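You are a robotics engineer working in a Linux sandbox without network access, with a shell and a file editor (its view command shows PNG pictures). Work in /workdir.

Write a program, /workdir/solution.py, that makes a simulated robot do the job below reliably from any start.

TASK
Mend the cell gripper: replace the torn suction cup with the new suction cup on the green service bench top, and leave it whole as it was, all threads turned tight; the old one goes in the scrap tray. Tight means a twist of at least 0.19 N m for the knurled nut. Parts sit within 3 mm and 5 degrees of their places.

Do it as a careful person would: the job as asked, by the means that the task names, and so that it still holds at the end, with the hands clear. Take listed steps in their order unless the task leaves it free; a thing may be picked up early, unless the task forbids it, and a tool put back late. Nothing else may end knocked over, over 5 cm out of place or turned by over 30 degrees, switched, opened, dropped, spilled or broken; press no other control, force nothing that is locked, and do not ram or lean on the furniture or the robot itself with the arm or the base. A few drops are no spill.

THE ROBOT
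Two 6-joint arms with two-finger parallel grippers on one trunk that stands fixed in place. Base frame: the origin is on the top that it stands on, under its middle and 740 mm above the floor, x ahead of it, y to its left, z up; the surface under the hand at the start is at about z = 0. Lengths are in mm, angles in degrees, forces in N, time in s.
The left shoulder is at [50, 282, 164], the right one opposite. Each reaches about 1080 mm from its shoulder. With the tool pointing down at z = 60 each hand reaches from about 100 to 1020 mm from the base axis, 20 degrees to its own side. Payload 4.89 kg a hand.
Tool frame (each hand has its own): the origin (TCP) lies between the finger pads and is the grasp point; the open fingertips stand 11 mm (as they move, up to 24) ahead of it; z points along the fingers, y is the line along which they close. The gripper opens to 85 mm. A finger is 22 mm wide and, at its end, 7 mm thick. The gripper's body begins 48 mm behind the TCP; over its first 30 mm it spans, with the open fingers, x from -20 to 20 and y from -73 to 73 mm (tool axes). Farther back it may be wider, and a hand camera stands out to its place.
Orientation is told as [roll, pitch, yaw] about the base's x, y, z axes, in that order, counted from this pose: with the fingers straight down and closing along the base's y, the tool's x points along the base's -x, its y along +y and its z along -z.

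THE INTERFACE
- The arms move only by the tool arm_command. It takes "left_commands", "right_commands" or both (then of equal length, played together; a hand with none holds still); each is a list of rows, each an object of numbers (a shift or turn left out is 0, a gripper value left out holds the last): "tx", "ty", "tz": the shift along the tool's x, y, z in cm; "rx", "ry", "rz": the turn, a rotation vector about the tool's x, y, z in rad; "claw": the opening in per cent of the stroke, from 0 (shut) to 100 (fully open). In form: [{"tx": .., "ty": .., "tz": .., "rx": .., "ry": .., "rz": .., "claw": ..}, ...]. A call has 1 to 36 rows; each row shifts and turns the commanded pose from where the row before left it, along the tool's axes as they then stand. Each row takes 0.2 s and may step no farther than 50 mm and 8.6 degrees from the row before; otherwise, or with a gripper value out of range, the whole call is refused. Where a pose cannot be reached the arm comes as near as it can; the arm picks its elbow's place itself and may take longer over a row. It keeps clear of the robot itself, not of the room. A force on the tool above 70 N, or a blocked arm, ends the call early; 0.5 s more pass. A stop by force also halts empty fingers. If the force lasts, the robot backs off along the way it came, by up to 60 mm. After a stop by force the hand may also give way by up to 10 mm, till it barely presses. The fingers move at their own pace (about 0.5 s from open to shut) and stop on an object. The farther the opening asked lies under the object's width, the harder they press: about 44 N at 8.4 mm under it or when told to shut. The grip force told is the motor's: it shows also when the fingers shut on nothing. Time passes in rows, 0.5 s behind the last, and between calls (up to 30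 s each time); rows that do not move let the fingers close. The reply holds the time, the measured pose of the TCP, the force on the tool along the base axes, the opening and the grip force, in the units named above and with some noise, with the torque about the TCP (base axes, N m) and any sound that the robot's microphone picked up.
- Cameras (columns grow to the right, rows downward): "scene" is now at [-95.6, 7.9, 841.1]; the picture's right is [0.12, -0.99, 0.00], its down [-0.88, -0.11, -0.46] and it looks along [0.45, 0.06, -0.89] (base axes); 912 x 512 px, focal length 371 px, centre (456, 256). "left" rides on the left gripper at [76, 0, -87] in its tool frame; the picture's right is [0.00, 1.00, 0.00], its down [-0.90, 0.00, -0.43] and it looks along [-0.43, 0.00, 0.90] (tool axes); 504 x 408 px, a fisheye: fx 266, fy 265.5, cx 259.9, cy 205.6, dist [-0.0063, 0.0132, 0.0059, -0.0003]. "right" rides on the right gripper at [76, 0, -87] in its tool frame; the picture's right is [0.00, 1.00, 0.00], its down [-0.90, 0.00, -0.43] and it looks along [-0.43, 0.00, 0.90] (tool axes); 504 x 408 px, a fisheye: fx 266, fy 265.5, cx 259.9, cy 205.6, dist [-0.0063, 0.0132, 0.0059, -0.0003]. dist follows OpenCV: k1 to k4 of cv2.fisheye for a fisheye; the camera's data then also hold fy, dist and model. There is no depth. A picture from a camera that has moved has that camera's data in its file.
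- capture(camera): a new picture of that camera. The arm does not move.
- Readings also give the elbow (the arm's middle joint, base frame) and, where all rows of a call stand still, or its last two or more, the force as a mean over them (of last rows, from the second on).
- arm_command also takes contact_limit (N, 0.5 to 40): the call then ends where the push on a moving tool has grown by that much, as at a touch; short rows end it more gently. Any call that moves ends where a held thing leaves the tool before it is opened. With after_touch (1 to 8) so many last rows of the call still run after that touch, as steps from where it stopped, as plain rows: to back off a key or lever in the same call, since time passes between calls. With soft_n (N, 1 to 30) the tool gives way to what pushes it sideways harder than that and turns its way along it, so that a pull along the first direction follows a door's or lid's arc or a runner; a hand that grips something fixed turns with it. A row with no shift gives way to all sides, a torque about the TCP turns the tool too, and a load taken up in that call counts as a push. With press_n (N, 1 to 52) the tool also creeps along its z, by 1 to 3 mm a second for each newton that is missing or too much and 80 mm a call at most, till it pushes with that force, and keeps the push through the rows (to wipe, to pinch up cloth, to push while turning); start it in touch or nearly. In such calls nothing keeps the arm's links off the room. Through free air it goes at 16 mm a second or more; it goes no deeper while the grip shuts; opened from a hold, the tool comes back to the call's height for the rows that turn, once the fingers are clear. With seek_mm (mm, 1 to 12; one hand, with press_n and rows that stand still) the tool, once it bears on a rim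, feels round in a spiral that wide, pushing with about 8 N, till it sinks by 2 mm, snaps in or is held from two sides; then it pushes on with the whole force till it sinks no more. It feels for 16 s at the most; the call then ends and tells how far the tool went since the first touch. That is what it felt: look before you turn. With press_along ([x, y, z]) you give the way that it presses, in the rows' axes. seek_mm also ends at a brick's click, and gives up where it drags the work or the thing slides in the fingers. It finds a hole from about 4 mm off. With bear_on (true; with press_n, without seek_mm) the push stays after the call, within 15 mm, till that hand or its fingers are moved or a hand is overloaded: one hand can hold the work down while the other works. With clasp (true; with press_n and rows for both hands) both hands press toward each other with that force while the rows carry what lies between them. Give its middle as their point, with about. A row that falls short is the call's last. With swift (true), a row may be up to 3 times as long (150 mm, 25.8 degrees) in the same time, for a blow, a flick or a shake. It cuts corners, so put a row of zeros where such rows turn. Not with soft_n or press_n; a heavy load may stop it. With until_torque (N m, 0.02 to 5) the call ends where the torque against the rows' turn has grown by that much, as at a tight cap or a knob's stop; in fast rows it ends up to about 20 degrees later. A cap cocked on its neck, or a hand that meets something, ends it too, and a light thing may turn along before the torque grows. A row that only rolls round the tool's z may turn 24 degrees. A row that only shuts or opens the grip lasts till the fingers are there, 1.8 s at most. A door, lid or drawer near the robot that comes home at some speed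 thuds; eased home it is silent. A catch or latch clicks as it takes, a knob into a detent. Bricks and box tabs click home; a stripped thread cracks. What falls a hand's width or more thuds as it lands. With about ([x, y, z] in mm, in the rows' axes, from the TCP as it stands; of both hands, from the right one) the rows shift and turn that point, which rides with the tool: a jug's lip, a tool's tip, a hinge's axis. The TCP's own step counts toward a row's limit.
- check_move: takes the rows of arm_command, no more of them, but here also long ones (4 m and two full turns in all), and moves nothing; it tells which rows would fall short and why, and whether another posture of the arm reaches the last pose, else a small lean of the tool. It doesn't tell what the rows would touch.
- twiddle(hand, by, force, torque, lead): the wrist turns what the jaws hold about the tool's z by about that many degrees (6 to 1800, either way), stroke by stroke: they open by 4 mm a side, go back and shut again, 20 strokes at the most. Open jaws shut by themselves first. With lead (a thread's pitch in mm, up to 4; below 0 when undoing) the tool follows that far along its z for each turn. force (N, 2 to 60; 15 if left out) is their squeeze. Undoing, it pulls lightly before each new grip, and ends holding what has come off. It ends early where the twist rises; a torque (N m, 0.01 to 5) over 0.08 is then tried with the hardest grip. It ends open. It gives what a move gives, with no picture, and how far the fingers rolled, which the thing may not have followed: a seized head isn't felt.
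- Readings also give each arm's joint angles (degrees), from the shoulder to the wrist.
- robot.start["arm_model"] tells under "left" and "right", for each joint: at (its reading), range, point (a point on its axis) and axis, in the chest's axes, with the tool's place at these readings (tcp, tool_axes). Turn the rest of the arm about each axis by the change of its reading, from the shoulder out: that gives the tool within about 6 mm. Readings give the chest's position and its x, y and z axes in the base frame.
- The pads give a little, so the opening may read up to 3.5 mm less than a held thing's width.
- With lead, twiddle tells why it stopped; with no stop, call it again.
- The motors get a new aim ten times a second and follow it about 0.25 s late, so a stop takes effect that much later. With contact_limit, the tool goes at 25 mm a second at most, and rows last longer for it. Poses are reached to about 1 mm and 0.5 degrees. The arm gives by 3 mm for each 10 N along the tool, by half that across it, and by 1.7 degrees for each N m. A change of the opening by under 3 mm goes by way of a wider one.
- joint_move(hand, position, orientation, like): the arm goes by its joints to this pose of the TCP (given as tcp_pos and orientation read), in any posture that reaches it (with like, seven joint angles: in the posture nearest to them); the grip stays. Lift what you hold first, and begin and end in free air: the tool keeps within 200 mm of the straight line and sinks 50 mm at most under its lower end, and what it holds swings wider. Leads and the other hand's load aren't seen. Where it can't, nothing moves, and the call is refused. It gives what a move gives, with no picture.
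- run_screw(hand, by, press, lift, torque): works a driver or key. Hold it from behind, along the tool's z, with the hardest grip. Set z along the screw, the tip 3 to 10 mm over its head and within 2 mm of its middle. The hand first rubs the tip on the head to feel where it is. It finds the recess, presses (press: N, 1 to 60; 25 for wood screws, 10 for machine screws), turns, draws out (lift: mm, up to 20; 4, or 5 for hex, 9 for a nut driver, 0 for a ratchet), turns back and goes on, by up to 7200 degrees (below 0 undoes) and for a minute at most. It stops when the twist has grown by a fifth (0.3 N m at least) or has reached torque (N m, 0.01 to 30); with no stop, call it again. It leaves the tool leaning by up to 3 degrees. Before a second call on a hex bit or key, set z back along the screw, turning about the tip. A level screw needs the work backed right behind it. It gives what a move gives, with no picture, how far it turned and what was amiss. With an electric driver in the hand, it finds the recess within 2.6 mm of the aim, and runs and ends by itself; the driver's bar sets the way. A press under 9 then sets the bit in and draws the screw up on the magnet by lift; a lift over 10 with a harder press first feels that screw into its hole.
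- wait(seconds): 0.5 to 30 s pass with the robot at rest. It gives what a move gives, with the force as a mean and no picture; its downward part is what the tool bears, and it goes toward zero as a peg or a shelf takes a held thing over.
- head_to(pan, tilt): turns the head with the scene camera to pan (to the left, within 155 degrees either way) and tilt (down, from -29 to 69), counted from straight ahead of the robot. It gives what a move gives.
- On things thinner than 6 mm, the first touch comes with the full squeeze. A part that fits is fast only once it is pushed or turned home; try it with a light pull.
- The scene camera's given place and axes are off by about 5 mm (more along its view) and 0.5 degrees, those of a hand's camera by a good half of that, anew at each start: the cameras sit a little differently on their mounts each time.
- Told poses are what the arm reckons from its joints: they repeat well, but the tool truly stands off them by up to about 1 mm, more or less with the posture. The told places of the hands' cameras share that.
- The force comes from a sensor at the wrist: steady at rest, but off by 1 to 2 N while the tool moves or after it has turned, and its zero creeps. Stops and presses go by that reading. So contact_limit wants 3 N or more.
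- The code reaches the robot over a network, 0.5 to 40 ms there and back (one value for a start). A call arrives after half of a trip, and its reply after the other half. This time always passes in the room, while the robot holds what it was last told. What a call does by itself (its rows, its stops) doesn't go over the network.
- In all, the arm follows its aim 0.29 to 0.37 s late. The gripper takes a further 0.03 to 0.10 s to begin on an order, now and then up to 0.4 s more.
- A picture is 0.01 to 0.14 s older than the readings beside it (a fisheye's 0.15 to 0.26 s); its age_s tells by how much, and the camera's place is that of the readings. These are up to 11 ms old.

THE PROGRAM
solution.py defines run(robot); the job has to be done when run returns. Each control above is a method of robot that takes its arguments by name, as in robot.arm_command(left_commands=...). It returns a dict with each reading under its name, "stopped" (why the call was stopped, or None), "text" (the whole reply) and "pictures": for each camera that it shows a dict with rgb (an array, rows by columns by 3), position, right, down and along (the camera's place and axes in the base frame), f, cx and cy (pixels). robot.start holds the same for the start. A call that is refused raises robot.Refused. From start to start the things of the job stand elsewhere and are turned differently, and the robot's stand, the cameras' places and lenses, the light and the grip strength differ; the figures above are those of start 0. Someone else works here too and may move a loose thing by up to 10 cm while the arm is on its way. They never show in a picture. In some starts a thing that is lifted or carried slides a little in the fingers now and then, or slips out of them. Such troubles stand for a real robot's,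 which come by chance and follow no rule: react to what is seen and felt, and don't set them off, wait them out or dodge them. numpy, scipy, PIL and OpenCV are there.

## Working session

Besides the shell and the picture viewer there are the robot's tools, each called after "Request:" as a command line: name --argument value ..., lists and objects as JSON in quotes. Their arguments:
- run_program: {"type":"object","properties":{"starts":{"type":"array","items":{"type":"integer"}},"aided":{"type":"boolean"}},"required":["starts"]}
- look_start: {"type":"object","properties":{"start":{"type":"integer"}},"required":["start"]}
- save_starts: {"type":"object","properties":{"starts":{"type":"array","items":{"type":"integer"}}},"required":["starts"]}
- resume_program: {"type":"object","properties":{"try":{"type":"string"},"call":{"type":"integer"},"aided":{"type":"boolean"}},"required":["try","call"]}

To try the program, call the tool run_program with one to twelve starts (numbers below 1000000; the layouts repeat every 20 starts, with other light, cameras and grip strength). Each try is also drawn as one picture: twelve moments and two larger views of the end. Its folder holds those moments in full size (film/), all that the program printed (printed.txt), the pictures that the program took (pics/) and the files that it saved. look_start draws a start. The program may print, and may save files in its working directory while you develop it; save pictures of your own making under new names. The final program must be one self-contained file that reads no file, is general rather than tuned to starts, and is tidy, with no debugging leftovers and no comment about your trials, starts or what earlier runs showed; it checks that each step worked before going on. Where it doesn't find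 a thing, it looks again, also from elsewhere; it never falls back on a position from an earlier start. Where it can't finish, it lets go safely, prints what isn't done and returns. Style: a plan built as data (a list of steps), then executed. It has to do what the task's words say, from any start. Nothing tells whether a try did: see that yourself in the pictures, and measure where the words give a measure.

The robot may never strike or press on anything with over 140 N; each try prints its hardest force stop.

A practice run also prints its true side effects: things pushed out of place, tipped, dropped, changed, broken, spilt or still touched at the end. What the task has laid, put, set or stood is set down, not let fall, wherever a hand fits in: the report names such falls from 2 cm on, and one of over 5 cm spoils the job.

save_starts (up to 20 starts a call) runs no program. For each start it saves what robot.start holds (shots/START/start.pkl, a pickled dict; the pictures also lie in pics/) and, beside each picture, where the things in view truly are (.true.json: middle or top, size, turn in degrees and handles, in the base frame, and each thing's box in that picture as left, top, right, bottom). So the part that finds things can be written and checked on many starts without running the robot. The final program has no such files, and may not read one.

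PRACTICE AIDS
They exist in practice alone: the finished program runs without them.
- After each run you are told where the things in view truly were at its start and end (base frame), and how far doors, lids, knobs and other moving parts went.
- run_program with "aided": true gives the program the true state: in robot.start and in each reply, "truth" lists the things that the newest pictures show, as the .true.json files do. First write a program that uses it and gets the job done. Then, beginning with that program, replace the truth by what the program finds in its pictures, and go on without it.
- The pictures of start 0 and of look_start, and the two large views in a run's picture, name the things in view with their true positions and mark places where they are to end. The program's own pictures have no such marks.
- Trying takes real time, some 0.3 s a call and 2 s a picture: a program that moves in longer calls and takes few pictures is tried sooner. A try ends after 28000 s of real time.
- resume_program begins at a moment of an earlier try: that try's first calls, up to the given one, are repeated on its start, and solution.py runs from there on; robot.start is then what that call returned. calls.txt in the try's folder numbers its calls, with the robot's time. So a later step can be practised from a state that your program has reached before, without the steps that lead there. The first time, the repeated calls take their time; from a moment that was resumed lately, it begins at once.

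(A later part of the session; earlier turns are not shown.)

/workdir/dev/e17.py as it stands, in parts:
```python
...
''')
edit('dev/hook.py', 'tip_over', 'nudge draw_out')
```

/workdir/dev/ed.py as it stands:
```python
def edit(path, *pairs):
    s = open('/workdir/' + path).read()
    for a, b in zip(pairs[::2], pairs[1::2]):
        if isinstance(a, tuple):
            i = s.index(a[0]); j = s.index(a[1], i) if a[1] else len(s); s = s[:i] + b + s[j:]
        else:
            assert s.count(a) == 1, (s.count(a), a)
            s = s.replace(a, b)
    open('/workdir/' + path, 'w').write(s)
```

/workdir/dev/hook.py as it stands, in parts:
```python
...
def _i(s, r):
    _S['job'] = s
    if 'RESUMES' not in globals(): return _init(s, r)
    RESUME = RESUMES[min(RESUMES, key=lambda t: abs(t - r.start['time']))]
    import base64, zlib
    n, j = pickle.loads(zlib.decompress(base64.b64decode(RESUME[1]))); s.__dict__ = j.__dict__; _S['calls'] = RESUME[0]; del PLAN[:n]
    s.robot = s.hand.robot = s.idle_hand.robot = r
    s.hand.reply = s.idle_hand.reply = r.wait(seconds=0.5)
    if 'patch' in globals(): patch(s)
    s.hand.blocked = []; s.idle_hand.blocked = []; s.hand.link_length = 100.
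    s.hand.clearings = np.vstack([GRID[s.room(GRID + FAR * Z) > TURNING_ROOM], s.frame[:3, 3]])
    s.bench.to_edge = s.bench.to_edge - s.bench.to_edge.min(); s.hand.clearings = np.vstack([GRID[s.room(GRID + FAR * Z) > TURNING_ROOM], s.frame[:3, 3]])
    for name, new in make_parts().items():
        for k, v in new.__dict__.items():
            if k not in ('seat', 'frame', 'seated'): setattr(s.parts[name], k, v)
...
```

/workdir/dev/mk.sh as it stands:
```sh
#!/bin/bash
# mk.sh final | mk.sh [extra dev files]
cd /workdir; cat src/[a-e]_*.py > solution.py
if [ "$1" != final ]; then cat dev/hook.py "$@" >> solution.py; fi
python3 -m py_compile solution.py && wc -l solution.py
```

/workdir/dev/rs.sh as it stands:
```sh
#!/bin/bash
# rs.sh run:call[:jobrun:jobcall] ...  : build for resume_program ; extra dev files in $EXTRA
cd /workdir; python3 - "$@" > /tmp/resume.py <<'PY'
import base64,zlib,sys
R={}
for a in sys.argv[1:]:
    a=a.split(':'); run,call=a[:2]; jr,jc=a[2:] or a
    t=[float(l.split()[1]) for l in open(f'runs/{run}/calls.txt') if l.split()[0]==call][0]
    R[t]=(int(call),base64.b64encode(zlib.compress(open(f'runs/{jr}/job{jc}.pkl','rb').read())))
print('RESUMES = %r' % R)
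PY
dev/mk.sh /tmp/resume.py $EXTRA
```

```bash
cd /workdir; python3 - <<'EOF'
import sys; sys.path.insert(0,'dev')
from ed import edit
edit('dev/hook.py',
"    s.bench.to_edge = s.bench.to_edge - s.bench.to_edge.min(); s.hand.clearings",
"    if s.bench.to_edge.min() > -30: s.bench.to_edge = np.minimum(s.bench.to_edge - s.bench.to_edge.min(), s.frame[0, 3] + 332 - GRID[..., 0])\n    s.hand.clearings")
EOF
dev/rs.sh 049_start716:535 058_start907:303 058_start909:233
```

```text
1597 solution.py
```

Request:
resume_program --try "058_start907" --call 303 --aided true

```text
start 907: the program ran to its end; ended at 792 s after 249 calls; force stops 0; side effects: none; picture: runs/063_start907/film.png
truly, at the start (base frame, mm): suction cup middle [268.0, 59.0, 90.0], turned -90.0 degrees; suction cup middle [268.0, 80.0, 90.0], turned -90.0 degrees; suction cup middle [184.0, 142.0, 26.0], turned -42.0 degrees; suction cup middle [268.0, -37.0, 90.0], turned -90.0 degrees; retaining plate middle [268.0, 21.0, 98.0], turned -90.0 degrees; knurled nut middle [268.0, 21.0, 115.0], turned -90.0 degrees; torn suction cup middle [268.0, -17.0, 90.0], turned -90.0 degrees; grip scrap top [268.0, -169.0, 4.0], turned -90.0 degrees
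truly, at the end (base frame, mm): suction cup middle [268.0, 59.0, 90.0], turned -90.0 degrees; suction cup middle [268.0, 79.0, 90.0], turned -90.0 degrees; suction cup middle [268.0, -18.0, 90.0], turned -53.0 degrees; suction cup middle [268.0, -38.0, 90.0], turned -90.0 degrees; retaining plate middle [269.0, 21.0, 98.0], turned -90.0 degrees; knurled nut middle [268.0, 21.0, 115.0], turned -78.0 degrees; torn suction cup middle [267.0, -171.0, 30.0], turned -101.0 degrees; grip scrap top [268.0, -169.0, 4.0], turned -90.0 degrees; scrap tray middle [268.0, -169.0, 18.0], turned -90.0 degrees
set the nut on its stud: the nut is no longer where it was seen
The nut is tight at 0.33 N m.
The cell gripper is mended.
```

Request:
resume_program --try "058_start909" --call 233 --aided true

```text
start 909: the program ran to its end; ended at 705 s after 265 calls; force stops 0; side effects: none; picture: runs/064_start909/film.png
truly, at the start (base frame, mm): suction cup middle [418.0, 59.0, 90.0], turned -90.0 degrees; suction cup middle [418.0, 80.0, 90.0], turned -90.0 degrees; suction cup middle [510.0, 65.0, 26.0], turned 90.0 degrees; suction cup middle [418.0, -37.0, 90.0], turned -90.0 degrees; retaining plate middle [418.0, 21.0, 98.0], turned -90.0 degrees; knurled nut middle [418.0, 21.0, 115.0], turned -90.0 degrees; torn suction cup middle [418.0, -17.0, 90.0], turned -90.0 degrees; grip scrap top [459.0, -123.0, 4.0], turned 96.0 degrees; scrap tray middle [459.0, -123.0, 18.0], turned 96.0 degrees
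truly, at the end (base frame, mm): suction cup middle [418.0, 59.0, 90.0], turned -90.0 degrees; suction cup middle [418.0, 80.0, 90.0], turned -90.0 degrees; suction cup middle [418.0, -17.0, 90.0], turned 150.0 degrees; suction cup middle [418.0, -38.0, 90.0], turned -90.0 degrees; retaining plate middle [418.0, 21.0, 98.0], turned -90.0 degrees; knurled nut middle [418.0, 21.0, 115.0], turned -112.0 degrees; torn suction cup middle [460.0, -125.0, 30.0], turned -115.0 degrees; grip scrap top [459.0, -123.0, 4.0], turned 96.0 degrees; scrap tray middle [459.0, -123.0, 18.0], turned 96.0 degrees
The nut is tight at 0.33 N m.
The cell gripper is mended.
```

Request:
resume_program --try "049_start716" --call 535 --aided true

```text
start 716: the program ran to its end; ended at 1103 s after 300 calls; force stops 0; side effects: none; picture: runs/065_start716/film.png
truly, at the start (base frame, mm): suction cup middle [418.0, -41.0, 90.0], turned -90.0 degrees; suction cup middle [418.0, -20.0, 90.0], turned -90.0 degrees; suction cup middle [479.0, -10.0, 26.0], turned 81.0 degrees; suction cup middle [418.0, -137.0, 90.0], turned -90.0 degrees; retaining plate middle [418.0, -79.0, 98.0], turned -90.0 degrees; knurled nut middle [418.0, -79.0, 115.0], turned -90.0 degrees; torn suction cup middle [418.0, -117.0, 90.0], turned -90.0 degrees; grip scrap top [418.0, -269.0, 4.0], turned -90.0 degrees; scrap tray middle [418.0, -269.0, 18.0], turned -90.0 degrees
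truly, at the end (base frame, mm): suction cup middle [418.0, -41.0, 90.0], turned -90.0 degrees; suction cup middle [418.0, -21.0, 90.0], turned -90.0 degrees; suction cup middle [418.0, -117.0, 90.0], turned 110.0 degrees; suction cup middle [418.0, -138.0, 90.0], turned -90.0 degrees; retaining plate middle [418.0, -80.0, 98.0], turned -90.0 degrees; knurled nut middle [418.0, -79.0, 115.0], turned -123.0 degrees; torn suction cup middle [418.0, -270.0, 30.0], turned -100.0 degrees; grip scrap top [419.0, -269.0, 4.0], turned -90.0 degrees; scrap tray middle [419.0, -269.0, 18.0], turned -90.0 degrees
put the retaining plate back: the plate lies so that it cannot be gripped
put the retaining plate back: there is no room for the hand
The nut is tight at 0.33 N m.
The cell gripper is mended.
```

```bash
cd /workdir; cat dev/rep.py; for r in 063 064 065; do python3 dev/rep.py $r; done; dev/mk.sh
```

```text
import sys,re,glob
# compact report of runs: rep.py 012
for d in sorted(glob.glob(f'/workdir/runs/{sys.argv[1]}_*'),key=lambda s:int(s.split('start')[1])):
    L=open(d+'/log.txt').read().split('\n'); o=[]; tw=[]; step=''
    for i,l in enumerate(L):
        w=l.split()
        if len(w)<3: continue
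        if '< tightening_stroke' in l: tw.append(w[-1])
        if 'heard' in l: o.append(w[0]+' '+re.search("heard: [^']*",l).group(0))
        if 'leant' in l: o.append(w[0]+' LEANT')
        if 'seek_mm' in l: o.append(w[0]+' seek')
        if '< height_over' in l and abs(float(w[-1]))>1: o.append('h'+str(round(float(w[-1]),1)))
        if '!!' in l and '!!' not in L[i-1]: o.append(w[0]+' !!'+l.split('!!')[1][:70])
        if 'END' in l: o.append('END '+w[0])
        if 'short' in l and 'arm_' in l: o.append(w[0]+' SHORT')
    print(d.split('/')[-1],*o,'tw',*tw[6:],'pics',sum('PIC' in l for l in L))
063_start907 508.7 !! pick Setback('the nut is no longer where it was seen') END 792.2 tw 0.03 0.332 pics 19
064_start909 END 704.7 tw 0.0401 0.326 pics 22
065_start716 766.2 !! pick Setback('the plate lies so that it cannot be gripped') 774.2 !! point_at Setback('there is no room for the hand') h20.9 891.1 seek h2.9 END 1102.7 tw 0.0201 0.333 pics 26
1596 solution.py
```

Request:
run_program --starts '[920,921,922,923,924,925,926,927,928,929]' --aided true

```text
start 920: the program ran to its end; ended at 561 s after 404 calls; force stops 0; side effects: none; picture: runs/066_start920/film.png
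truly, at the start (base frame, mm): suction cup middle [368.0, 59.0, 90.0], turned -90.0 degrees; suction cup middle [368.0, 80.0, 90.0], turned -90.0 degrees; suction cup middle [263.0, -11.0, 26.0], turned -177.0 degrees; suction cup middle [368.0, -37.0, 90.0], turned -90.0 degrees; retaining plate middle [368.0, 21.0, 98.0], turned -90.0 degrees; knurled nut middle [368.0, 21.0, 115.0], turned -90.0 degrees; torn suction cup middle [368.0, -17.0, 90.0], turned -90.0 degrees; grip scrap top [379.0, -137.0, 4.0], turned -99.0 degrees; scrap tray middle [379.0, -137.0, 18.0], turned -99.0 degrees
truly, at the end (base frame, mm): suction cup middle [368.0, 59.0, 90.0], turned -90.0 degrees; suction cup middle [368.0, 79.0, 90.0], turned -90.0 degrees; suction cup middle [368.0, -17.0, 90.0], turned -178.0 degrees; suction cup middle [368.0, -38.0, 90.0], turned -90.0 degrees; retaining plate middle [368.0, 21.0, 98.0], turned -90.0 degrees; knurled nut middle [368.0, 21.0, 115.0], turned -112.0 degrees; torn suction cup middle [380.0, -138.0, 30.0], turned -89.0 degrees; grip scrap top [379.0, -137.0, 4.0], turned -99.0 degrees; scrap tray middle [379.0, -137.0, 18.0], turned -99.0 degrees
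The nut is tight at 0.34 N m.
The cell gripper is mended.

start 921: the program ran to its end; ended at 551 s after 409 calls; force stops 0; side effects: none; picture: runs/066_start921/film.png
truly, at the start (base frame, mm): suction cup middle [318.0, 9.0, 90.0], turned -90.0 degrees; suction cup middle [318.0, 30.0, 90.0], turned -90.0 degrees; suction cup middle [419.0, 74.0, 26.0], turned 137.0 degrees; suction cup middle [318.0, -87.0, 90.0], turned -90.0 degrees; retaining plate middle [318.0, -29.0, 98.0], turned -90.0 degrees; knurled nut middle [318.0, -29.0, 115.0], turned -90.0 degrees; torn suction cup middle [318.0, -67.0, 90.0], turned -90.0 degrees; grip scrap top [358.0, -178.0, 4.0], turned 106.0 degrees; scrap tray middle [358.0, -178.0, 18.0], turned 106.0 degrees
truly, at the end (base frame, mm): suction cup middle [318.0, 9.0, 90.0], turned -90.0 degrees; suction cup middle [318.0, 29.0, 90.0], turned -90.0 degrees; suction cup middle [319.0, -67.0, 90.0], turned 107.0 degrees; suction cup middle [318.0, -87.0, 90.0], turned -90.0 degrees; retaining plate middle [318.0, -29.0, 98.0], turned -90.0 degrees; knurled nut middle [318.0, -29.0, 115.0], turned -137.0 degrees; torn suction cup middle [358.0, -177.0, 30.0], turned -74.0 degrees; grip scrap top [358.0, -178.0, 4.0], turned 106.0 degrees; scrap tray middle [358.0, -178.0, 18.0], turned 106.0 degrees
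The nut is tight at 0.32 N m.
The cell gripper is mended.

start 922: the program ran to its end; ended at 570 s after 408 calls; force stops 0; side effects: none; picture: runs/066_start922/film.png
truly, at the start (base frame, mm): suction cup middle [268.0, 9.0, 90.0], turned -90.0 degrees; suction cup middle [268.0, 30.0, 90.0], turned -90.0 degrees; suction cup middle [306.0, 134.0, 26.0], turned 30.0 degrees; suction cup middle [268.0, -87.0, 90.0], turned -90.0 degrees; retaining plate middle [268.0, -29.0, 98.0], turned -90.0 degrees; knurled nut middle [268.0, -29.0, 115.0], turned -90.0 degrees; torn suction cup middle [268.0, -67.0, 90.0], turned -90.0 degrees; grip scrap top [267.0, -185.0, 4.0], turned 17.0 degrees; scrap tray middle [267.0, -185.0, 18.0], turned 17.0 degrees
truly, at the end (base frame, mm): suction cup middle [268.0, 9.0, 90.0], turned -90.0 degrees; suction cup middle [268.0, 30.0, 90.0], turned -90.0 degrees; suction cup middle [268.0, -68.0, 90.0], turned -62.0 degrees; suction cup middle [268.0, -88.0, 90.0], turned -90.0 degrees; retaining plate middle [268.0, -29.0, 98.0], turned -90.0 degrees; knurled nut middle [268.0, -29.0, 115.0], turned -98.0 degrees; torn suction cup middle [268.0, -185.0, 30.0], turned -93.0 degrees; grip scrap top [267.0, -185.0, 4.0], turned 17.0 degrees; scrap tray middle [267.0, -185.0, 18.0], turned 17.0 degrees
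The nut is tight at 0.30 N m.
The cell gripper is mended.

start 923: the program ran to its end; ended at 539 s after 401 calls; force stops 0; side effects: none; picture: runs/066_start923/film.png
truly, at the start (base frame, mm): suction cup middle [318.0, 59.0, 90.0], turned -90.0 degrees; suction cup middle [318.0, 80.0, 90.0], turned -90.0 degrees; suction cup middle [448.0, 38.0, 26.0], turned 108.0 degrees; suction cup middle [318.0, -37.0, 90.0], turned -90.0 degrees; retaining plate middle [318.0, 21.0, 98.0], turned -90.0 degrees; knurled nut middle [318.0, 21.0, 115.0], turned -90.0 degrees; torn suction cup middle [318.0, -17.0, 90.0], turned -90.0 degrees; grip scrap top [318.0, -169.0, 4.0], turned -90.0 degrees
truly, at the end (base frame, mm): suction cup middle [318.0, 59.0, 90.0], turned -90.0 degrees; suction cup middle [318.0, 79.0, 90.0], turned -90.0 degrees; suction cup middle [318.0, -17.0, 90.0], turned 75.0 degrees; suction cup middle [318.0, -38.0, 90.0], turned -90.0 degrees; retaining plate middle [317.0, 21.0, 98.0], turned -90.0 degrees; knurled nut middle [318.0, 21.0, 115.0], turned -138.0 degrees; torn suction cup middle [319.0, -169.0, 30.0], turned -100.0 degrees; grip scrap top [318.0, -169.0, 4.0], turned -90.0 degrees; scrap tray middle [318.0, -169.0, 18.0], turned -90.0 degrees
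The nut is tight at 0.31 N m.
The cell gripper is mended.

start 924: the program ran to its end; ended at 626 s after 450 calls; force stops 0; side effects: none; picture: runs/066_start924/film.png
truly, at the start (base frame, mm): suction cup middle [368.0, 59.0, 90.0], turned -90.0 degrees; suction cup middle [368.0, 80.0, 90.0], turned -90.0 degrees; suction cup middle [282.0, 74.0, 26.0], turned 27.0 degrees; suction cup middle [368.0, -37.0, 90.0], turned -90.0 degrees; retaining plate middle [368.0, 21.0, 98.0], turned -90.0 degrees; knurled nut middle [368.0, 21.0, 115.0], turned -90.0 degrees; torn suction cup middle [368.0, -17.0, 90.0], turned -90.0 degrees; grip scrap top [326.0, -102.0, 4.0], turned 180.0 degrees; scrap tray middle [326.0, -102.0, 18.0], turned 180.0 degrees
truly, at the end (base frame, mm): suction cup middle [368.0, 59.0, 90.0], turned -90.0 degrees; suction cup middle [368.0, 79.0, 90.0], turned -90.0 degrees; suction cup middle [368.0, -17.0, 90.0], turned -3.0 degrees; suction cup middle [368.0, -37.0, 90.0], turned -90.0 degrees; retaining plate middle [369.0, 21.0, 98.0], turned -90.0 degrees; knurled nut middle [368.0, 21.0, 115.0], turned -126.0 degrees; torn suction cup middle [327.0, -103.0, 30.0], turned -70.0 degrees; grip scrap top [326.0, -102.0, 4.0], turned 180.0 degrees; scrap tray middle [326.0, -102.0, 18.0], turned 180.0 degrees
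set the retaining plate aside: the plate slipped out of the fingers
The nut is tight at 0.31 N m.
The cell gripper is mended.

start 925: the program ran to its end; ended at 577 s after 418 calls; force stops 0; side effects: none; picture: runs/066_start925/film.png
truly, at the start (base frame, mm): suction cup middle [368.0, 59.0, 90.0], turned -90.0 degrees; suction cup middle [368.0, 80.0, 90.0], turned -90.0 degrees; suction cup middle [218.0, 79.0, 26.0], turned -66.0 degrees; suction cup middle [368.0, -37.0, 90.0], turned -90.0 degrees; retaining plate middle [368.0, 21.0, 98.0], turned -90.0 degrees; knurled nut middle [368.0, 21.0, 115.0], turned -90.0 degrees; torn suction cup middle [368.0, -17.0, 90.0], turned -90.0 degrees; grip scrap top [317.0, -115.0, 4.0], turned 153.0 degrees; battery cell middle [354.0, 511.0, 37.0], turned 107.0 degrees; scrap tray middle [317.0, -115.0, 18.0], turned 153.0 degrees; battery cell middle [354.0, 543.0, 37.0], turned 40.0 degrees
truly, at the end (base frame, mm): suction cup middle [368.0, 59.0, 90.0], turned -90.0 degrees; suction cup middle [368.0, 79.0, 90.0], turned -90.0 degrees; suction cup middle [368.0, -17.0, 90.0], turned -65.0 degrees; suction cup middle [368.0, -38.0, 90.0], turned -90.0 degrees; retaining plate middle [368.0, 22.0, 98.0], turned -90.0 degrees; knurled nut middle [368.0, 21.0, 115.0], turned -98.0 degrees; torn suction cup middle [317.0, -116.0, 30.0], turned -96.0 degrees; grip scrap top [317.0, -115.0, 4.0], turned 153.0 degrees; scrap tray middle [317.0, -115.0, 18.0], turned 153.0 degrees
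The nut is tight at 0.30 N m.
The cell gripper is mended.

start 926: the program ran to its end; ended at 534 s after 407 calls; force stops 0; side effects: none; picture: runs/066_start926/film.png
truly, at the start (base frame, mm): suction cup middle [318.0, 59.0, 90.0], turned -90.0 degrees; suction cup middle [318.0, 80.0, 90.0], turned -90.0 degrees; suction cup middle [254.0, 25.0, 26.0], turned -126.0 degrees; suction cup middle [318.0, -37.0, 90.0], turned -90.0 degrees; retaining plate middle [318.0, 21.0, 98.0], turned -90.0 degrees; knurled nut middle [318.0, 21.0, 115.0], turned -90.0 degrees; torn suction cup middle [318.0, -17.0, 90.0], turned -90.0 degrees; grip scrap top [308.0, -126.0, 4.0], turned -14.0 degrees
truly, at the end (base frame, mm): suction cup middle [318.0, 59.0, 90.0], turned -90.0 degrees; suction cup middle [318.0, 80.0, 90.0], turned -90.0 degrees; suction cup middle [318.0, -17.0, 90.0], turned -69.0 degrees; suction cup middle [318.0, -38.0, 90.0], turned -90.0 degrees; retaining plate middle [318.0, 21.0, 98.0], turned -90.0 degrees; knurled nut middle [318.0, 21.0, 115.0], turned -119.0 degrees; torn suction cup middle [309.0, -127.0, 30.0], turned -103.0 degrees; grip scrap top [308.0, -126.0, 4.0], turned -14.0 degrees; scrap tray middle [308.0, -126.0, 18.0], turned -14.0 degrees
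The nut is tight at 0.30 N m.
The cell gripper is mended.

start 927: the program ran to its end; ended at 583 s after 447 calls; force stops 0; side effects: none; picture: runs/066_start927/film.png
truly, at the start (base frame, mm): suction cup middle [268.0, 59.0, 90.0], turned -90.0 degrees; suction cup middle [268.0, 80.0, 90.0], turned -90.0 degrees; suction cup middle [184.0, 142.0, 26.0], turned -42.0 degrees; suction cup middle [268.0, -37.0, 90.0], turned -90.0 degrees; retaining plate middle [268.0, 21.0, 98.0], turned -90.0 degrees; knurled nut middle [268.0, 21.0, 115.0], turned -90.0 degrees; torn suction cup middle [268.0, -17.0, 90.0], turned -90.0 degrees; grip scrap top [268.0, -169.0, 4.0], turned -90.0 degrees; scrap tray middle [268.0, -169.0, 18.0], turned -90.0 degrees
truly, at the end (base frame, mm): suction cup middle [268.0, 59.0, 90.0], turned -90.0 degrees; suction cup middle [268.0, 80.0, 90.0], turned -90.0 degrees; suction cup middle [268.0, -17.0, 90.0], turned -72.0 degrees; suction cup middle [268.0, -38.0, 90.0], turned -90.0 degrees; retaining plate middle [268.0, 20.0, 98.0], turned -90.0 degrees; knurled nut middle [268.0, 21.0, 115.0], turned -98.0 degrees; torn suction cup middle [269.0, -169.0, 30.0], turned -100.0 degrees; grip scrap top [268.0, -169.0, 4.0], turned -90.0 degrees; scrap tray middle [268.0, -169.0, 18.0], turned -90.0 degrees
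The nut is tight at 0.31 N m.
The cell gripper is mended.

start 928: the program ran to its end; ended at 557 s after 399 calls; force stops 0; side effects: none; picture: runs/066_start928/film.png
truly, at the start (base frame, mm): suction cup middle [418.0, 59.0, 90.0], turned -90.0 degrees; suction cup middle [418.0, 80.0, 90.0], turned -90.0 degrees; suction cup middle [341.0, 24.0, 26.0], turned -46.0 degrees; suction cup middle [418.0, -37.0, 90.0], turned -90.0 degrees; retaining plate middle [418.0, 21.0, 98.0], turned -90.0 degrees; knurled nut middle [418.0, 21.0, 115.0], turned -90.0 degrees; torn suction cup middle [418.0, -17.0, 90.0], turned -90.0 degrees; grip scrap top [418.0, -169.0, 4.0], turned -90.0 degrees; scrap tray middle [418.0, -169.0, 18.0], turned -90.0 degrees
truly, at the end (base frame, mm): suction cup middle [418.0, 59.0, 90.0], turned -90.0 degrees; suction cup middle [418.0, 79.0, 90.0], turned -90.0 degrees; suction cup middle [418.0, -17.0, 90.0], turned -17.0 degrees; suction cup middle [418.0, -38.0, 90.0], turned -90.0 degrees; retaining plate middle [418.0, 21.0, 98.0], turned -90.0 degrees; knurled nut middle [418.0, 21.0, 115.0], turned -141.0 degrees; torn suction cup middle [418.0, -169.0, 30.0], turned -100.0 degrees; grip scrap top [419.0, -169.0, 4.0], turned -90.0 degrees; scrap tray middle [419.0, -169.0, 18.0], turned -90.0 degrees
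The nut is tight at 0.34 N m.
The cell gripper is mended.

start 929: the program ran to its end; ended at 555 s after 408 calls; force stops 0; side effects: none; picture: runs/066_start929/film.png
truly, at the start (base frame, mm): suction cup middle [418.0, 59.0, 90.0], turned -90.0 degrees; suction cup middle [418.0, 80.0, 90.0], turned -90.0 degrees; suction cup middle [510.0, 65.0, 26.0], turned 90.0 degrees; suction cup middle [418.0, -37.0, 90.0], turned -90.0 degrees; retaining plate middle [418.0, 21.0, 98.0], turned -90.0 degrees; knurled nut middle [418.0, 21.0, 115.0], turned -90.0 degrees; torn suction cup middle [418.0, -17.0, 90.0], turned -90.0 degrees; grip scrap top [459.0, -123.0, 4.0], turned 96.0 degrees; scrap tray middle [459.0, -123.0, 18.0], turned 96.0 degrees
truly, at the end (base frame, mm): suction cup middle [418.0, 59.0, 90.0], turned -90.0 degrees; suction cup middle [418.0, 80.0, 90.0], turned -90.0 degrees; suction cup middle [418.0, -18.0, 90.0], turned 149.0 degrees; suction cup middle [418.0, -38.0, 90.0], turned -90.0 degrees; retaining plate middle [418.0, 21.0, 98.0], turned -90.0 degrees; knurled nut middle [418.0, 21.0, 115.0], turned -113.0 degrees; torn suction cup middle [460.0, -123.0, 30.0], turned -86.0 degrees; grip scrap top [459.0, -123.0, 4.0], turned 96.0 degrees; scrap tray middle [459.0, -123.0, 18.0], turned 96.0 degrees
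The nut is tight at 0.35 N m.
The cell gripper is mended.
```

```bash
cd /workdir; python3 dev/rep.py 066; dev/mk.sh final; awk 'length>120' solution.py; python3 - <<'EOF'
import ast,re,collections
src=open('/workdir/solution.py').read(); t=ast.parse(src)
words=collections.Counter(re.findall(r'[A-Za-z_]\w*',src))
defs=set()
for n in ast.walk(t):
    if isinstance(n,(ast.FunctionDef,ast.ClassDef)): defs.add(n.name)
    if isinstance(n,ast.Name) and isinstance(n.ctx,ast.Store): defs.add(n.id)
    if isinstance(n,ast.Attribute) and isinstance(n.ctx,ast.Store): defs.add(n.attr)
    if isinstance(n,ast.alias): defs.add((n.asname or n.name))
loads={n.id for n in ast.walk(t) if isinstance(n,ast.Name) and isinstance(n.ctx,ast.Load)}|{n.attr for n in ast.walk(t) if isinstance(n,ast.Attribute) and isinstance(n.ctx,ast.Load)}
print('never loaded',sorted(defs-loads))
for f in ast.walk(t):
    if isinstance(f,ast.FunctionDef):
        st={n.id for n in ast.walk(f) if isinstance(n,ast.Name) and isinstance(n.ctx,ast.Store)}|{a.arg for a in f.args.args}
        ld={n.id for n in ast.walk(f) if isinstance(n,ast.Name) and isinstance(n.ctx,ast.Load)}
        if st-ld-{'_'}: print(f.name,st-ld-{'_'})
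import builtins
alln={n.id for n in ast.walk(t) if isinstance(n,ast.Name)}
args={a.arg for n in ast.walk(t) if isinstance(n,ast.arguments) for a in n.args+[x for x in (n.vararg,n.kwarg) if x]}|{n.name for n in ast.walk(t) if isinstance(n,ast.ExceptHandler)}
print('undefined',alln-defs-args-set(dir(builtins)))
EOF
grep -n '#' solution.py | cut -c1-170; grep -n -i 'truth\|open(\|pickle\|trial\|debug' solution.py
```

```text
066_start920 END 561.4 tw 0.0347 0.34 pics 34
066_start921 END 550.6 tw 0.0488 0.32 pics 34
066_start922 END 569.7 tw 0.0326 0.304 pics 34
066_start923 END 538.6 tw 0.0412 0.31 pics 34
066_start924 179.4 heard: thud 179.4 !! carry Setback('the plate slipped out of the fingers') END 626.0 tw 0.0362 0.31 pics 45
066_start925 END 576.5 tw 0.0425 0.301 pics 38
066_start926 END 533.8 tw 0.0401 0.3 pics 34
066_start927 h1.4 h2.5 h2.5 END 582.5 tw 0.0374 0.313 pics 34
066_start928 END 557.3 tw 0.0349 0.342 pics 34
066_start929 h1.2 END 555.0 tw 0.0351 0.35 pics 34
1505 solution.py
never loaded ['_', '__init__', 'run']
edges {'eye'}
undefined set()
13:# ---------------------------------------------------------------- geometry (mm, degrees)
123:# ---------------------------------------------------------------- pictures
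127:HUES = {  # hue from, hue to, least saturation
185:        if colour == "steel":  # the walls are grey too
329:# ---------------------------------------------------------------- the cell gripper and its parts
330:# The cell gripper's frame: origin on the bench under the stud, x along the row of cups, air tubes toward -y.
376:    patches: dict             # by which it is found: for each colour, the height over its foot and the area
377:    rests: tuple              # turns about its x in which it may lie
379:    width: float = 0.0        # between the fingers
380:    hold: float = 0.0         # the height at which it is gripped
381:    past: float = 7.0         # how far the fingertips go past that
382:    entry: float = 0.0        # how far it is guided on the way to its seat
383:    within: float = 1.0       # how many pixels its outline may be off the shape's
385:    frame: np.ndarray = None  # where it was last seen or left
387:    missed: bool = False      # whether the last glance failed to show it
388:    tries: int = 0            # how often the hand has set out for it since it last had it
428:# ---------------------------------------------------------------- the robot's hand
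493:        self.blocked = []      # poses that it did not get to
494:        self.clearings = None  # places over which it has room to turn
661:# ---------------------------------------------------------------- the bench
712:# ---------------------------------------------------------------- the job
821:        self.frame = None       # of the cell gripper
822:        self.sound_cups = []    # the sockets whose cups stay
824:        self.grip = None        # the held part's pose in the tool's frame
825:        self.square = False     # whether the held part sits straight and where the fingers took it
826:        self.standable = True   # whether the hand can lean so that the held part stands upright
827:        self.undone = 0.0       # how far the nut has been turned from tight
830:    # ------------------------------------------------------------ room to move
876:    # ------------------------------------------------------------ finding things
930:        if frame[:3, 0] @ last[:3, 0] < 0:  # its ends look alike: take it to lie the same way round as before
988:    # ------------------------------------------------------------ taking and placing
1007:            if part.name == "nut" and is_over_seat(part, part.frame):  # its thread may have caught
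1055:            self.pick(part, look=part.name != "nut" or self.standable)  # on its side, the nut shows no face
1214:    # ------------------------------------------------------------ the nut
1258:    # ------------------------------------------------------------ the steps of the plan
1006:            self.lay_open(part)
1197:    def lay_open(self, part):
```

```bash
cd /workdir; cp solution.py /tmp/final_067.py; rm -rf /tmp/src_067; cp -r src /tmp/src_067; md5sum solution.py
```

```text
a16b8df5a8a69d09a0e0b0377575c98e  solution.py
```

Request:
run_program --starts '[1010,1011,1012,1013,1014,1015,1016,1017,1018,1019]'

```text
start 1010: the program ran to its end; ended at 606 s after 459 calls; force stops 0; side effects: none; picture: runs/067_start1010/film.png
truly, at the start (base frame, mm): suction cup middle [418.0, 59.0, 90.0], turned -90.0 degrees; suction cup middle [418.0, 80.0, 90.0], turned -90.0 degrees; suction cup middle [278.0, 103.0, 26.0], turned -21.0 degrees; suction cup middle [418.0, -37.0, 90.0], turned -90.0 degrees; retaining plate middle [418.0, 21.0, 98.0], turned -90.0 degrees; knurled nut middle [418.0, 21.0, 115.0], turned -90.0 degrees; torn suction cup middle [418.0, -17.0, 90.0], turned -90.0 degrees; grip scrap top [458.0, -101.0, 4.0], turned -179.0 degrees; scrap tray middle [458.0, -101.0, 18.0], turned -179.0 degrees; battery cell middle [404.0, 511.0, 37.0], turned 107.0 degrees
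truly, at the end (base frame, mm): suction cup middle [418.0, 59.0, 90.0], turned -90.0 degrees; suction cup middle [418.0, 79.0, 90.0], turned -90.0 degrees; suction cup middle [418.0, -17.0, 90.0], turned -31.0 degrees; suction cup middle [418.0, -38.0, 90.0], turned -90.0 degrees; retaining plate middle [417.0, 21.0, 98.0], turned -90.0 degrees; knurled nut middle [418.0, 21.0, 115.0], turned -110.0 degrees; torn suction cup middle [458.0, -102.0, 30.0], turned -89.0 degrees; grip scrap top [458.0, -101.0, 4.0], turned -179.0 degrees; scrap tray middle [458.0, -101.0, 18.0], turned -179.0 degrees
set the retaining plate aside: the plate slipped out of the fingers
The nut is tight at 0.31 N m.
The cell gripper is mended.

start 1011: the program ran to its end; ended at 560 s after 405 calls; force stops 0; side effects: none; picture: runs/067_start1011/film.png
truly, at the start (base frame, mm): suction cup middle [418.0, 59.0, 90.0], turned -90.0 degrees; suction cup middle [418.0, 80.0, 90.0], turned -90.0 degrees; suction cup middle [316.0, -42.0, 26.0], turned 140.0 degrees; suction cup middle [418.0, -37.0, 90.0], turned -90.0 degrees; retaining plate middle [418.0, 21.0, 98.0], turned -90.0 degrees; knurled nut middle [418.0, 21.0, 115.0], turned -90.0 degrees; torn suction cup middle [418.0, -17.0, 90.0], turned -90.0 degrees; grip scrap top [418.0, -169.0, 4.0], turned -90.0 degrees; scrap tray middle [418.0, -169.0, 18.0], turned -90.0 degrees
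truly, at the end (base frame, mm): suction cup middle [418.0, 59.0, 90.0], turned -90.0 degrees; suction cup middle [418.0, 80.0, 90.0], turned -90.0 degrees; suction cup middle [418.0, -17.0, 90.0], turned 159.0 degrees; suction cup middle [418.0, -38.0, 90.0], turned -90.0 degrees; retaining plate middle [418.0, 20.0, 98.0], turned -90.0 degrees; knurled nut middle [418.0, 21.0, 115.0], turned -113.0 degrees; torn suction cup middle [419.0, -169.0, 30.0], turned -101.0 degrees; grip scrap top [418.0, -169.0, 4.0], turned -90.0 degrees; scrap tray middle [418.0, -169.0, 18.0], turned -90.0 degrees
The nut is tight at 0.32 N m.
The cell gripper is mended.

start 1012: the program ran to its end; ended at 561 s after 405 calls; force stops 0; side effects: none; picture: runs/067_start1012/film.png
truly, at the start (base frame, mm): suction cup middle [268.0, 9.0, 90.0], turned -90.0 degrees; suction cup middle [268.0, 30.0, 90.0], turned -90.0 degrees; suction cup middle [369.0, 40.0, 26.0], turned 92.0 degrees; suction cup middle [268.0, -87.0, 90.0], turned -90.0 degrees; retaining plate middle [268.0, -29.0, 98.0], turned -90.0 degrees; knurled nut middle [268.0, -29.0, 115.0], turned -90.0 degrees; torn suction cup middle [268.0, -67.0, 90.0], turned -90.0 degrees; grip scrap top [268.0, -219.0, 4.0], turned -90.0 degrees
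truly, at the end (base frame, mm): suction cup middle [268.0, 9.0, 90.0], turned -90.0 degrees; suction cup middle [268.0, 30.0, 90.0], turned -90.0 degrees; suction cup middle [268.0, -67.0, 90.0], turned 121.0 degrees; suction cup middle [268.0, -87.0, 90.0], turned -90.0 degrees; retaining plate middle [268.0, -29.0, 98.0], turned -90.0 degrees; knurled nut middle [268.0, -29.0, 115.0], turned -76.0 degrees; torn suction cup middle [281.0, -195.0, 30.0], turned -100.0 degrees; grip scrap top [268.0, -219.0, 4.0], turned -90.0 degrees; scrap tray middle [268.0, -219.0, 18.0], turned -90.0 degrees
The nut is tight at 0.30 N m.
The cell gripper is mended.

start 1013: the program ran to its end; ended at 614 s after 434 calls; force stops 0; side effects: none; picture: runs/067_start1013/film.png
truly, at the start (base frame, mm): suction cup middle [368.0, 9.0, 90.0], turned -90.0 degrees; suction cup middle [368.0, 30.0, 90.0], turned -90.0 degrees; suction cup middle [344.0, 166.0, 27.0], turned 140.0 degrees; suction cup middle [368.0, -87.0, 90.0], turned -90.0 degrees; retaining plate middle [368.0, -29.0, 98.0], turned -90.0 degrees; knurled nut middle [368.0, -29.0, 115.0], turned -90.0 degrees; torn suction cup middle [368.0, -67.0, 90.0], turned -90.0 degrees; grip scrap top [368.0, -219.0, 4.0], turned -90.0 degrees; scrap tray middle [368.0, -219.0, 18.0], turned -90.0 degrees
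truly, at the end (base frame, mm): suction cup middle [368.0, 9.0, 90.0], turned -90.0 degrees; suction cup middle [368.0, 29.0, 90.0], turned -90.0 degrees; suction cup middle [369.0, -67.0, 90.0], turned 59.0 degrees; suction cup middle [368.0, -88.0, 90.0], turned -90.0 degrees; retaining plate middle [369.0, -29.0, 98.0], turned -90.0 degrees; knurled nut middle [368.0, -29.0, 115.0], turned -130.0 degrees; torn suction cup middle [369.0, -219.0, 30.0], turned -101.0 degrees; grip scrap top [368.0, -219.0, 4.0], turned -90.0 degrees; scrap tray middle [368.0, -219.0, 18.0], turned -90.0 degrees
The nut is tight at 0.31 N m.
The cell gripper is mended.

start 1014: the program ran to its end; ended at 657 s after 482 calls; force stops 0; side effects: none; picture: runs/067_start1014/film.png
truly, at the start (base frame, mm): suction cup middle [318.0, 9.0, 90.0], turned -90.0 degrees; suction cup middle [318.0, 30.0, 90.0], turned -90.0 degrees; suction cup middle [246.0, 88.0, 26.0], turned -140.0 degrees; suction cup middle [318.0, -87.0, 90.0], turned -90.0 degrees; retaining plate middle [318.0, -29.0, 98.0], turned -90.0 degrees; knurled nut middle [318.0, -29.0, 115.0], turned -90.0 degrees; torn suction cup middle [318.0, -67.0, 90.0], turned -90.0 degrees; grip scrap top [361.0, -165.0, 4.0], turned -165.0 degrees; scrap tray middle [361.0, -165.0, 18.0], turned -165.0 degrees
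truly, at the end (base frame, mm): suction cup middle [318.0, 9.0, 90.0], turned -90.0 degrees; suction cup middle [318.0, 29.0, 90.0], turned -90.0 degrees; suction cup middle [318.0, -68.0, 90.0], turned -123.0 degrees; suction cup middle [318.0, -88.0, 90.0], turned -90.0 degrees; retaining plate middle [318.0, -30.0, 98.0], turned -90.0 degrees; knurled nut middle [318.0, -29.0, 115.0], turned -101.0 degrees; torn suction cup middle [362.0, -165.0, 30.0], turned -115.0 degrees; grip scrap top [361.0, -165.0, 4.0], turned -165.0 degrees; scrap tray middle [361.0, -165.0, 18.0], turned -165.0 degrees
set the retaining plate aside: the plate slipped out of the fingers
seat the new cup: the new cup slipped out of the fingers
set the nut on its stud: the nut is no longer where it was seen
The nut is tight at 0.31 N m.
The cell gripper is mended.

start 1015: the program ran to its end; ended at 553 s after 410 calls; force stops 0; side effects: none; picture: runs/067_start1015/film.png
truly, at the start (base frame, mm): suction cup middle [268.0, 59.0, 90.0], turned -90.0 degrees; suction cup middle [268.0, 80.0, 90.0], turned -90.0 degrees; suction cup middle [165.0, -38.0, 26.0], turned -149.0 degrees; suction cup middle [268.0, -37.0, 90.0], turned -90.0 degrees; retaining plate middle [268.0, 21.0, 98.0], turned -90.0 degrees; knurled nut middle [268.0, 21.0, 115.0], turned -90.0 degrees; torn suction cup middle [268.0, -17.0, 90.0], turned -90.0 degrees; grip scrap top [253.0, -129.0, 4.0], turned 4.0 degrees
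truly, at the end (base frame, mm): suction cup middle [268.0, 59.0, 90.0], turned -90.0 degrees; suction cup middle [268.0, 79.0, 90.0], turned -90.0 degrees; suction cup middle [268.0, -17.0, 90.0], turned 161.0 degrees; suction cup middle [268.0, -37.0, 90.0], turned -90.0 degrees; retaining plate middle [269.0, 21.0, 98.0], turned -90.0 degrees; knurled nut middle [268.0, 21.0, 115.0], turned -103.0 degrees; torn suction cup middle [253.0, -130.0, 30.0], turned -106.0 degrees; grip scrap top [253.0, -129.0, 4.0], turned 4.0 degrees; scrap tray middle [253.0, -129.0, 18.0], turned 4.0 degrees
The nut is tight at 0.27 N m.
The cell gripper is mended.

start 1016: the program ran to its end; ended at 550 s after 397 calls; force stops 0; side effects: none; picture: runs/067_start1016/film.png
truly, at the start (base frame, mm): suction cup middle [418.0, -41.0, 90.0], turned -90.0 degrees; suction cup middle [418.0, -20.0, 90.0], turned -90.0 degrees; suction cup middle [479.0, -10.0, 26.0], turned 81.0 degrees; suction cup middle [418.0, -137.0, 90.0], turned -90.0 degrees; retaining plate middle [418.0, -79.0, 98.0], turned -90.0 degrees; knurled nut middle [418.0, -79.0, 115.0], turned -90.0 degrees; torn suction cup middle [418.0, -117.0, 90.0], turned -90.0 degrees; grip scrap top [418.0, -269.0, 4.0], turned -90.0 degrees; scrap tray middle [418.0, -269.0, 18.0], turned -90.0 degrees
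truly, at the end (base frame, mm): suction cup middle [418.0, -41.0, 90.0], turned -90.0 degrees; suction cup middle [418.0, -20.0, 90.0], turned -90.0 degrees; suction cup middle [418.0, -117.0, 90.0], turned 101.0 degrees; suction cup middle [418.0, -137.0, 90.0], turned -90.0 degrees; retaining plate middle [418.0, -79.0, 98.0], turned -90.0 degrees; knurled nut middle [418.0, -79.0, 115.0], turned -116.0 degrees; torn suction cup middle [418.0, -270.0, 30.0], turned -100.0 degrees; grip scrap top [418.0, -269.0, 4.0], turned -90.0 degrees; scrap tray middle [418.0, -269.0, 18.0], turned -90.0 degrees
set the retaining plate aside: the plate slipped out of the fingers
The nut is tight at 0.31 N m.
The cell gripper is mended.

start 1017: the program ran to its end; ended at 596 s after 432 calls; force stops 0; side effects: none; picture: runs/067_start1017/film.png
truly, at the start (base frame, mm): suction cup middle [318.0, 59.0, 90.0], turned -90.0 degrees; suction cup middle [318.0, 80.0, 90.0], turned -90.0 degrees; suction cup middle [234.0, 156.0, 26.0], turned 115.0 degrees; suction cup middle [318.0, -37.0, 90.0], turned -90.0 degrees; retaining plate middle [318.0, 21.0, 98.0], turned -90.0 degrees; knurled nut middle [318.0, 21.0, 115.0], turned -90.0 degrees; torn suction cup middle [318.0, -17.0, 90.0], turned -90.0 degrees; grip scrap top [318.0, -169.0, 4.0], turned -90.0 degrees; scrap tray middle [318.0, -169.0, 18.0], turned -90.0 degrees
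truly, at the end (base frame, mm): suction cup middle [318.0, 59.0, 90.0], turned -90.0 degrees; suction cup middle [318.0, 79.0, 90.0], turned -90.0 degrees; suction cup middle [318.0, -17.0, 90.0], turned 23.0 degrees; suction cup middle [318.0, -37.0, 90.0], turned -90.0 degrees; retaining plate middle [319.0, 21.0, 98.0], turned -90.0 degrees; knurled nut middle [318.0, 21.0, 115.0], turned -138.0 degrees; torn suction cup middle [318.0, -169.0, 30.0], turned -100.0 degrees; grip scrap top [318.0, -169.0, 4.0], turned -90.0 degrees; scrap tray middle [318.0, -169.0, 18.0], turned -90.0 degrees
set the nut on its stud: the nut slipped out of the fingers
The nut is tight at 0.31 N m.
The cell gripper is mended.

start 1018: the program ran to its end; ended at 902 s after 651 calls; force stops 0; side effects: none; picture: runs/067_start1018/film.png
truly, at the start (base frame, mm): suction cup middle [368.0, 9.0, 90.0], turned -90.0 degrees; suction cup middle [368.0, 30.0, 90.0], turned -90.0 degrees; suction cup middle [236.0, 108.0, 26.0], turned 47.0 degrees; suction cup middle [368.0, -87.0, 90.0], turned -90.0 degrees; retaining plate middle [368.0, -29.0, 98.0], turned -90.0 degrees; knurled nut middle [368.0, -29.0, 115.0], turned -90.0 degrees; torn suction cup middle [368.0, -67.0, 90.0], turned -90.0 degrees; grip scrap top [368.0, -219.0, 4.0], turned -90.0 degrees; scrap tray middle [368.0, -219.0, 18.0], turned -90.0 degrees
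truly, at the end (base frame, mm): suction cup middle [368.0, 9.0, 90.0], turned -90.0 degrees; suction cup middle [368.0, 30.0, 90.0], turned -90.0 degrees; suction cup middle [368.0, -66.0, 90.0], turned 37.0 degrees; suction cup middle [368.0, -87.0, 90.0], turned -90.0 degrees; retaining plate middle [368.0, -29.0, 98.0], turned -90.0 degrees; knurled nut middle [368.0, -29.0, 115.0], turned -61.0 degrees; torn suction cup middle [369.0, -219.0, 30.0], turned -99.0 degrees; grip scrap top [368.0, -219.0, 4.0], turned -90.0 degrees; scrap tray middle [368.0, -219.0, 18.0], turned -90.0 degrees
set the nut on its stud: the nut does not come to stand upright
The nut is tight at 0.33 N m.
The cell gripper is mended.

start 1019: the program ran to its end; ended at 699 s after 483 calls; force stops 0; side effects: none; picture: runs/067_start1019/film.png
truly, at the start (base frame, mm): suction cup middle [318.0, 59.0, 90.0], turned -90.0 degrees; suction cup middle [318.0, 80.0, 90.0], turned -90.0 degrees; suction cup middle [260.0, -42.0, 26.0], turned -4.0 degrees; suction cup middle [318.0, -37.0, 90.0], turned -90.0 degrees; retaining plate middle [318.0, 21.0, 98.0], turned -90.0 degrees; knurled nut middle [318.0, 21.0, 115.0], turned -90.0 degrees; torn suction cup middle [318.0, -17.0, 90.0], turned -90.0 degrees; grip scrap top [318.0, -169.0, 4.0], turned -90.0 degrees; scrap tray middle [318.0, -169.0, 18.0], turned -90.0 degrees
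truly, at the end (base frame, mm): suction cup middle [318.0, 59.0, 90.0], turned -90.0 degrees; suction cup middle [318.0, 79.0, 90.0], turned -90.0 degrees; suction cup middle [318.0, -17.0, 90.0], turned 55.0 degrees; suction cup middle [318.0, -38.0, 90.0], turned -90.0 degrees; retaining plate middle [318.0, 21.0, 98.0], turned -90.0 degrees; knurled nut middle [318.0, 21.0, 115.0], turned 47.0 degrees; torn suction cup middle [319.0, -170.0, 30.0], turned -100.0 degrees; grip scrap top [318.0, -169.0, 4.0], turned -90.0 degrees; scrap tray middle [318.0, -169.0, 18.0], turned -90.0 degrees
set the nut aside: the nut slipped out of the fingers
set the nut on its stud: the nut slipped out of the fingers
The nut is tight at 0.39 N m.
The cell gripper is mended.
```

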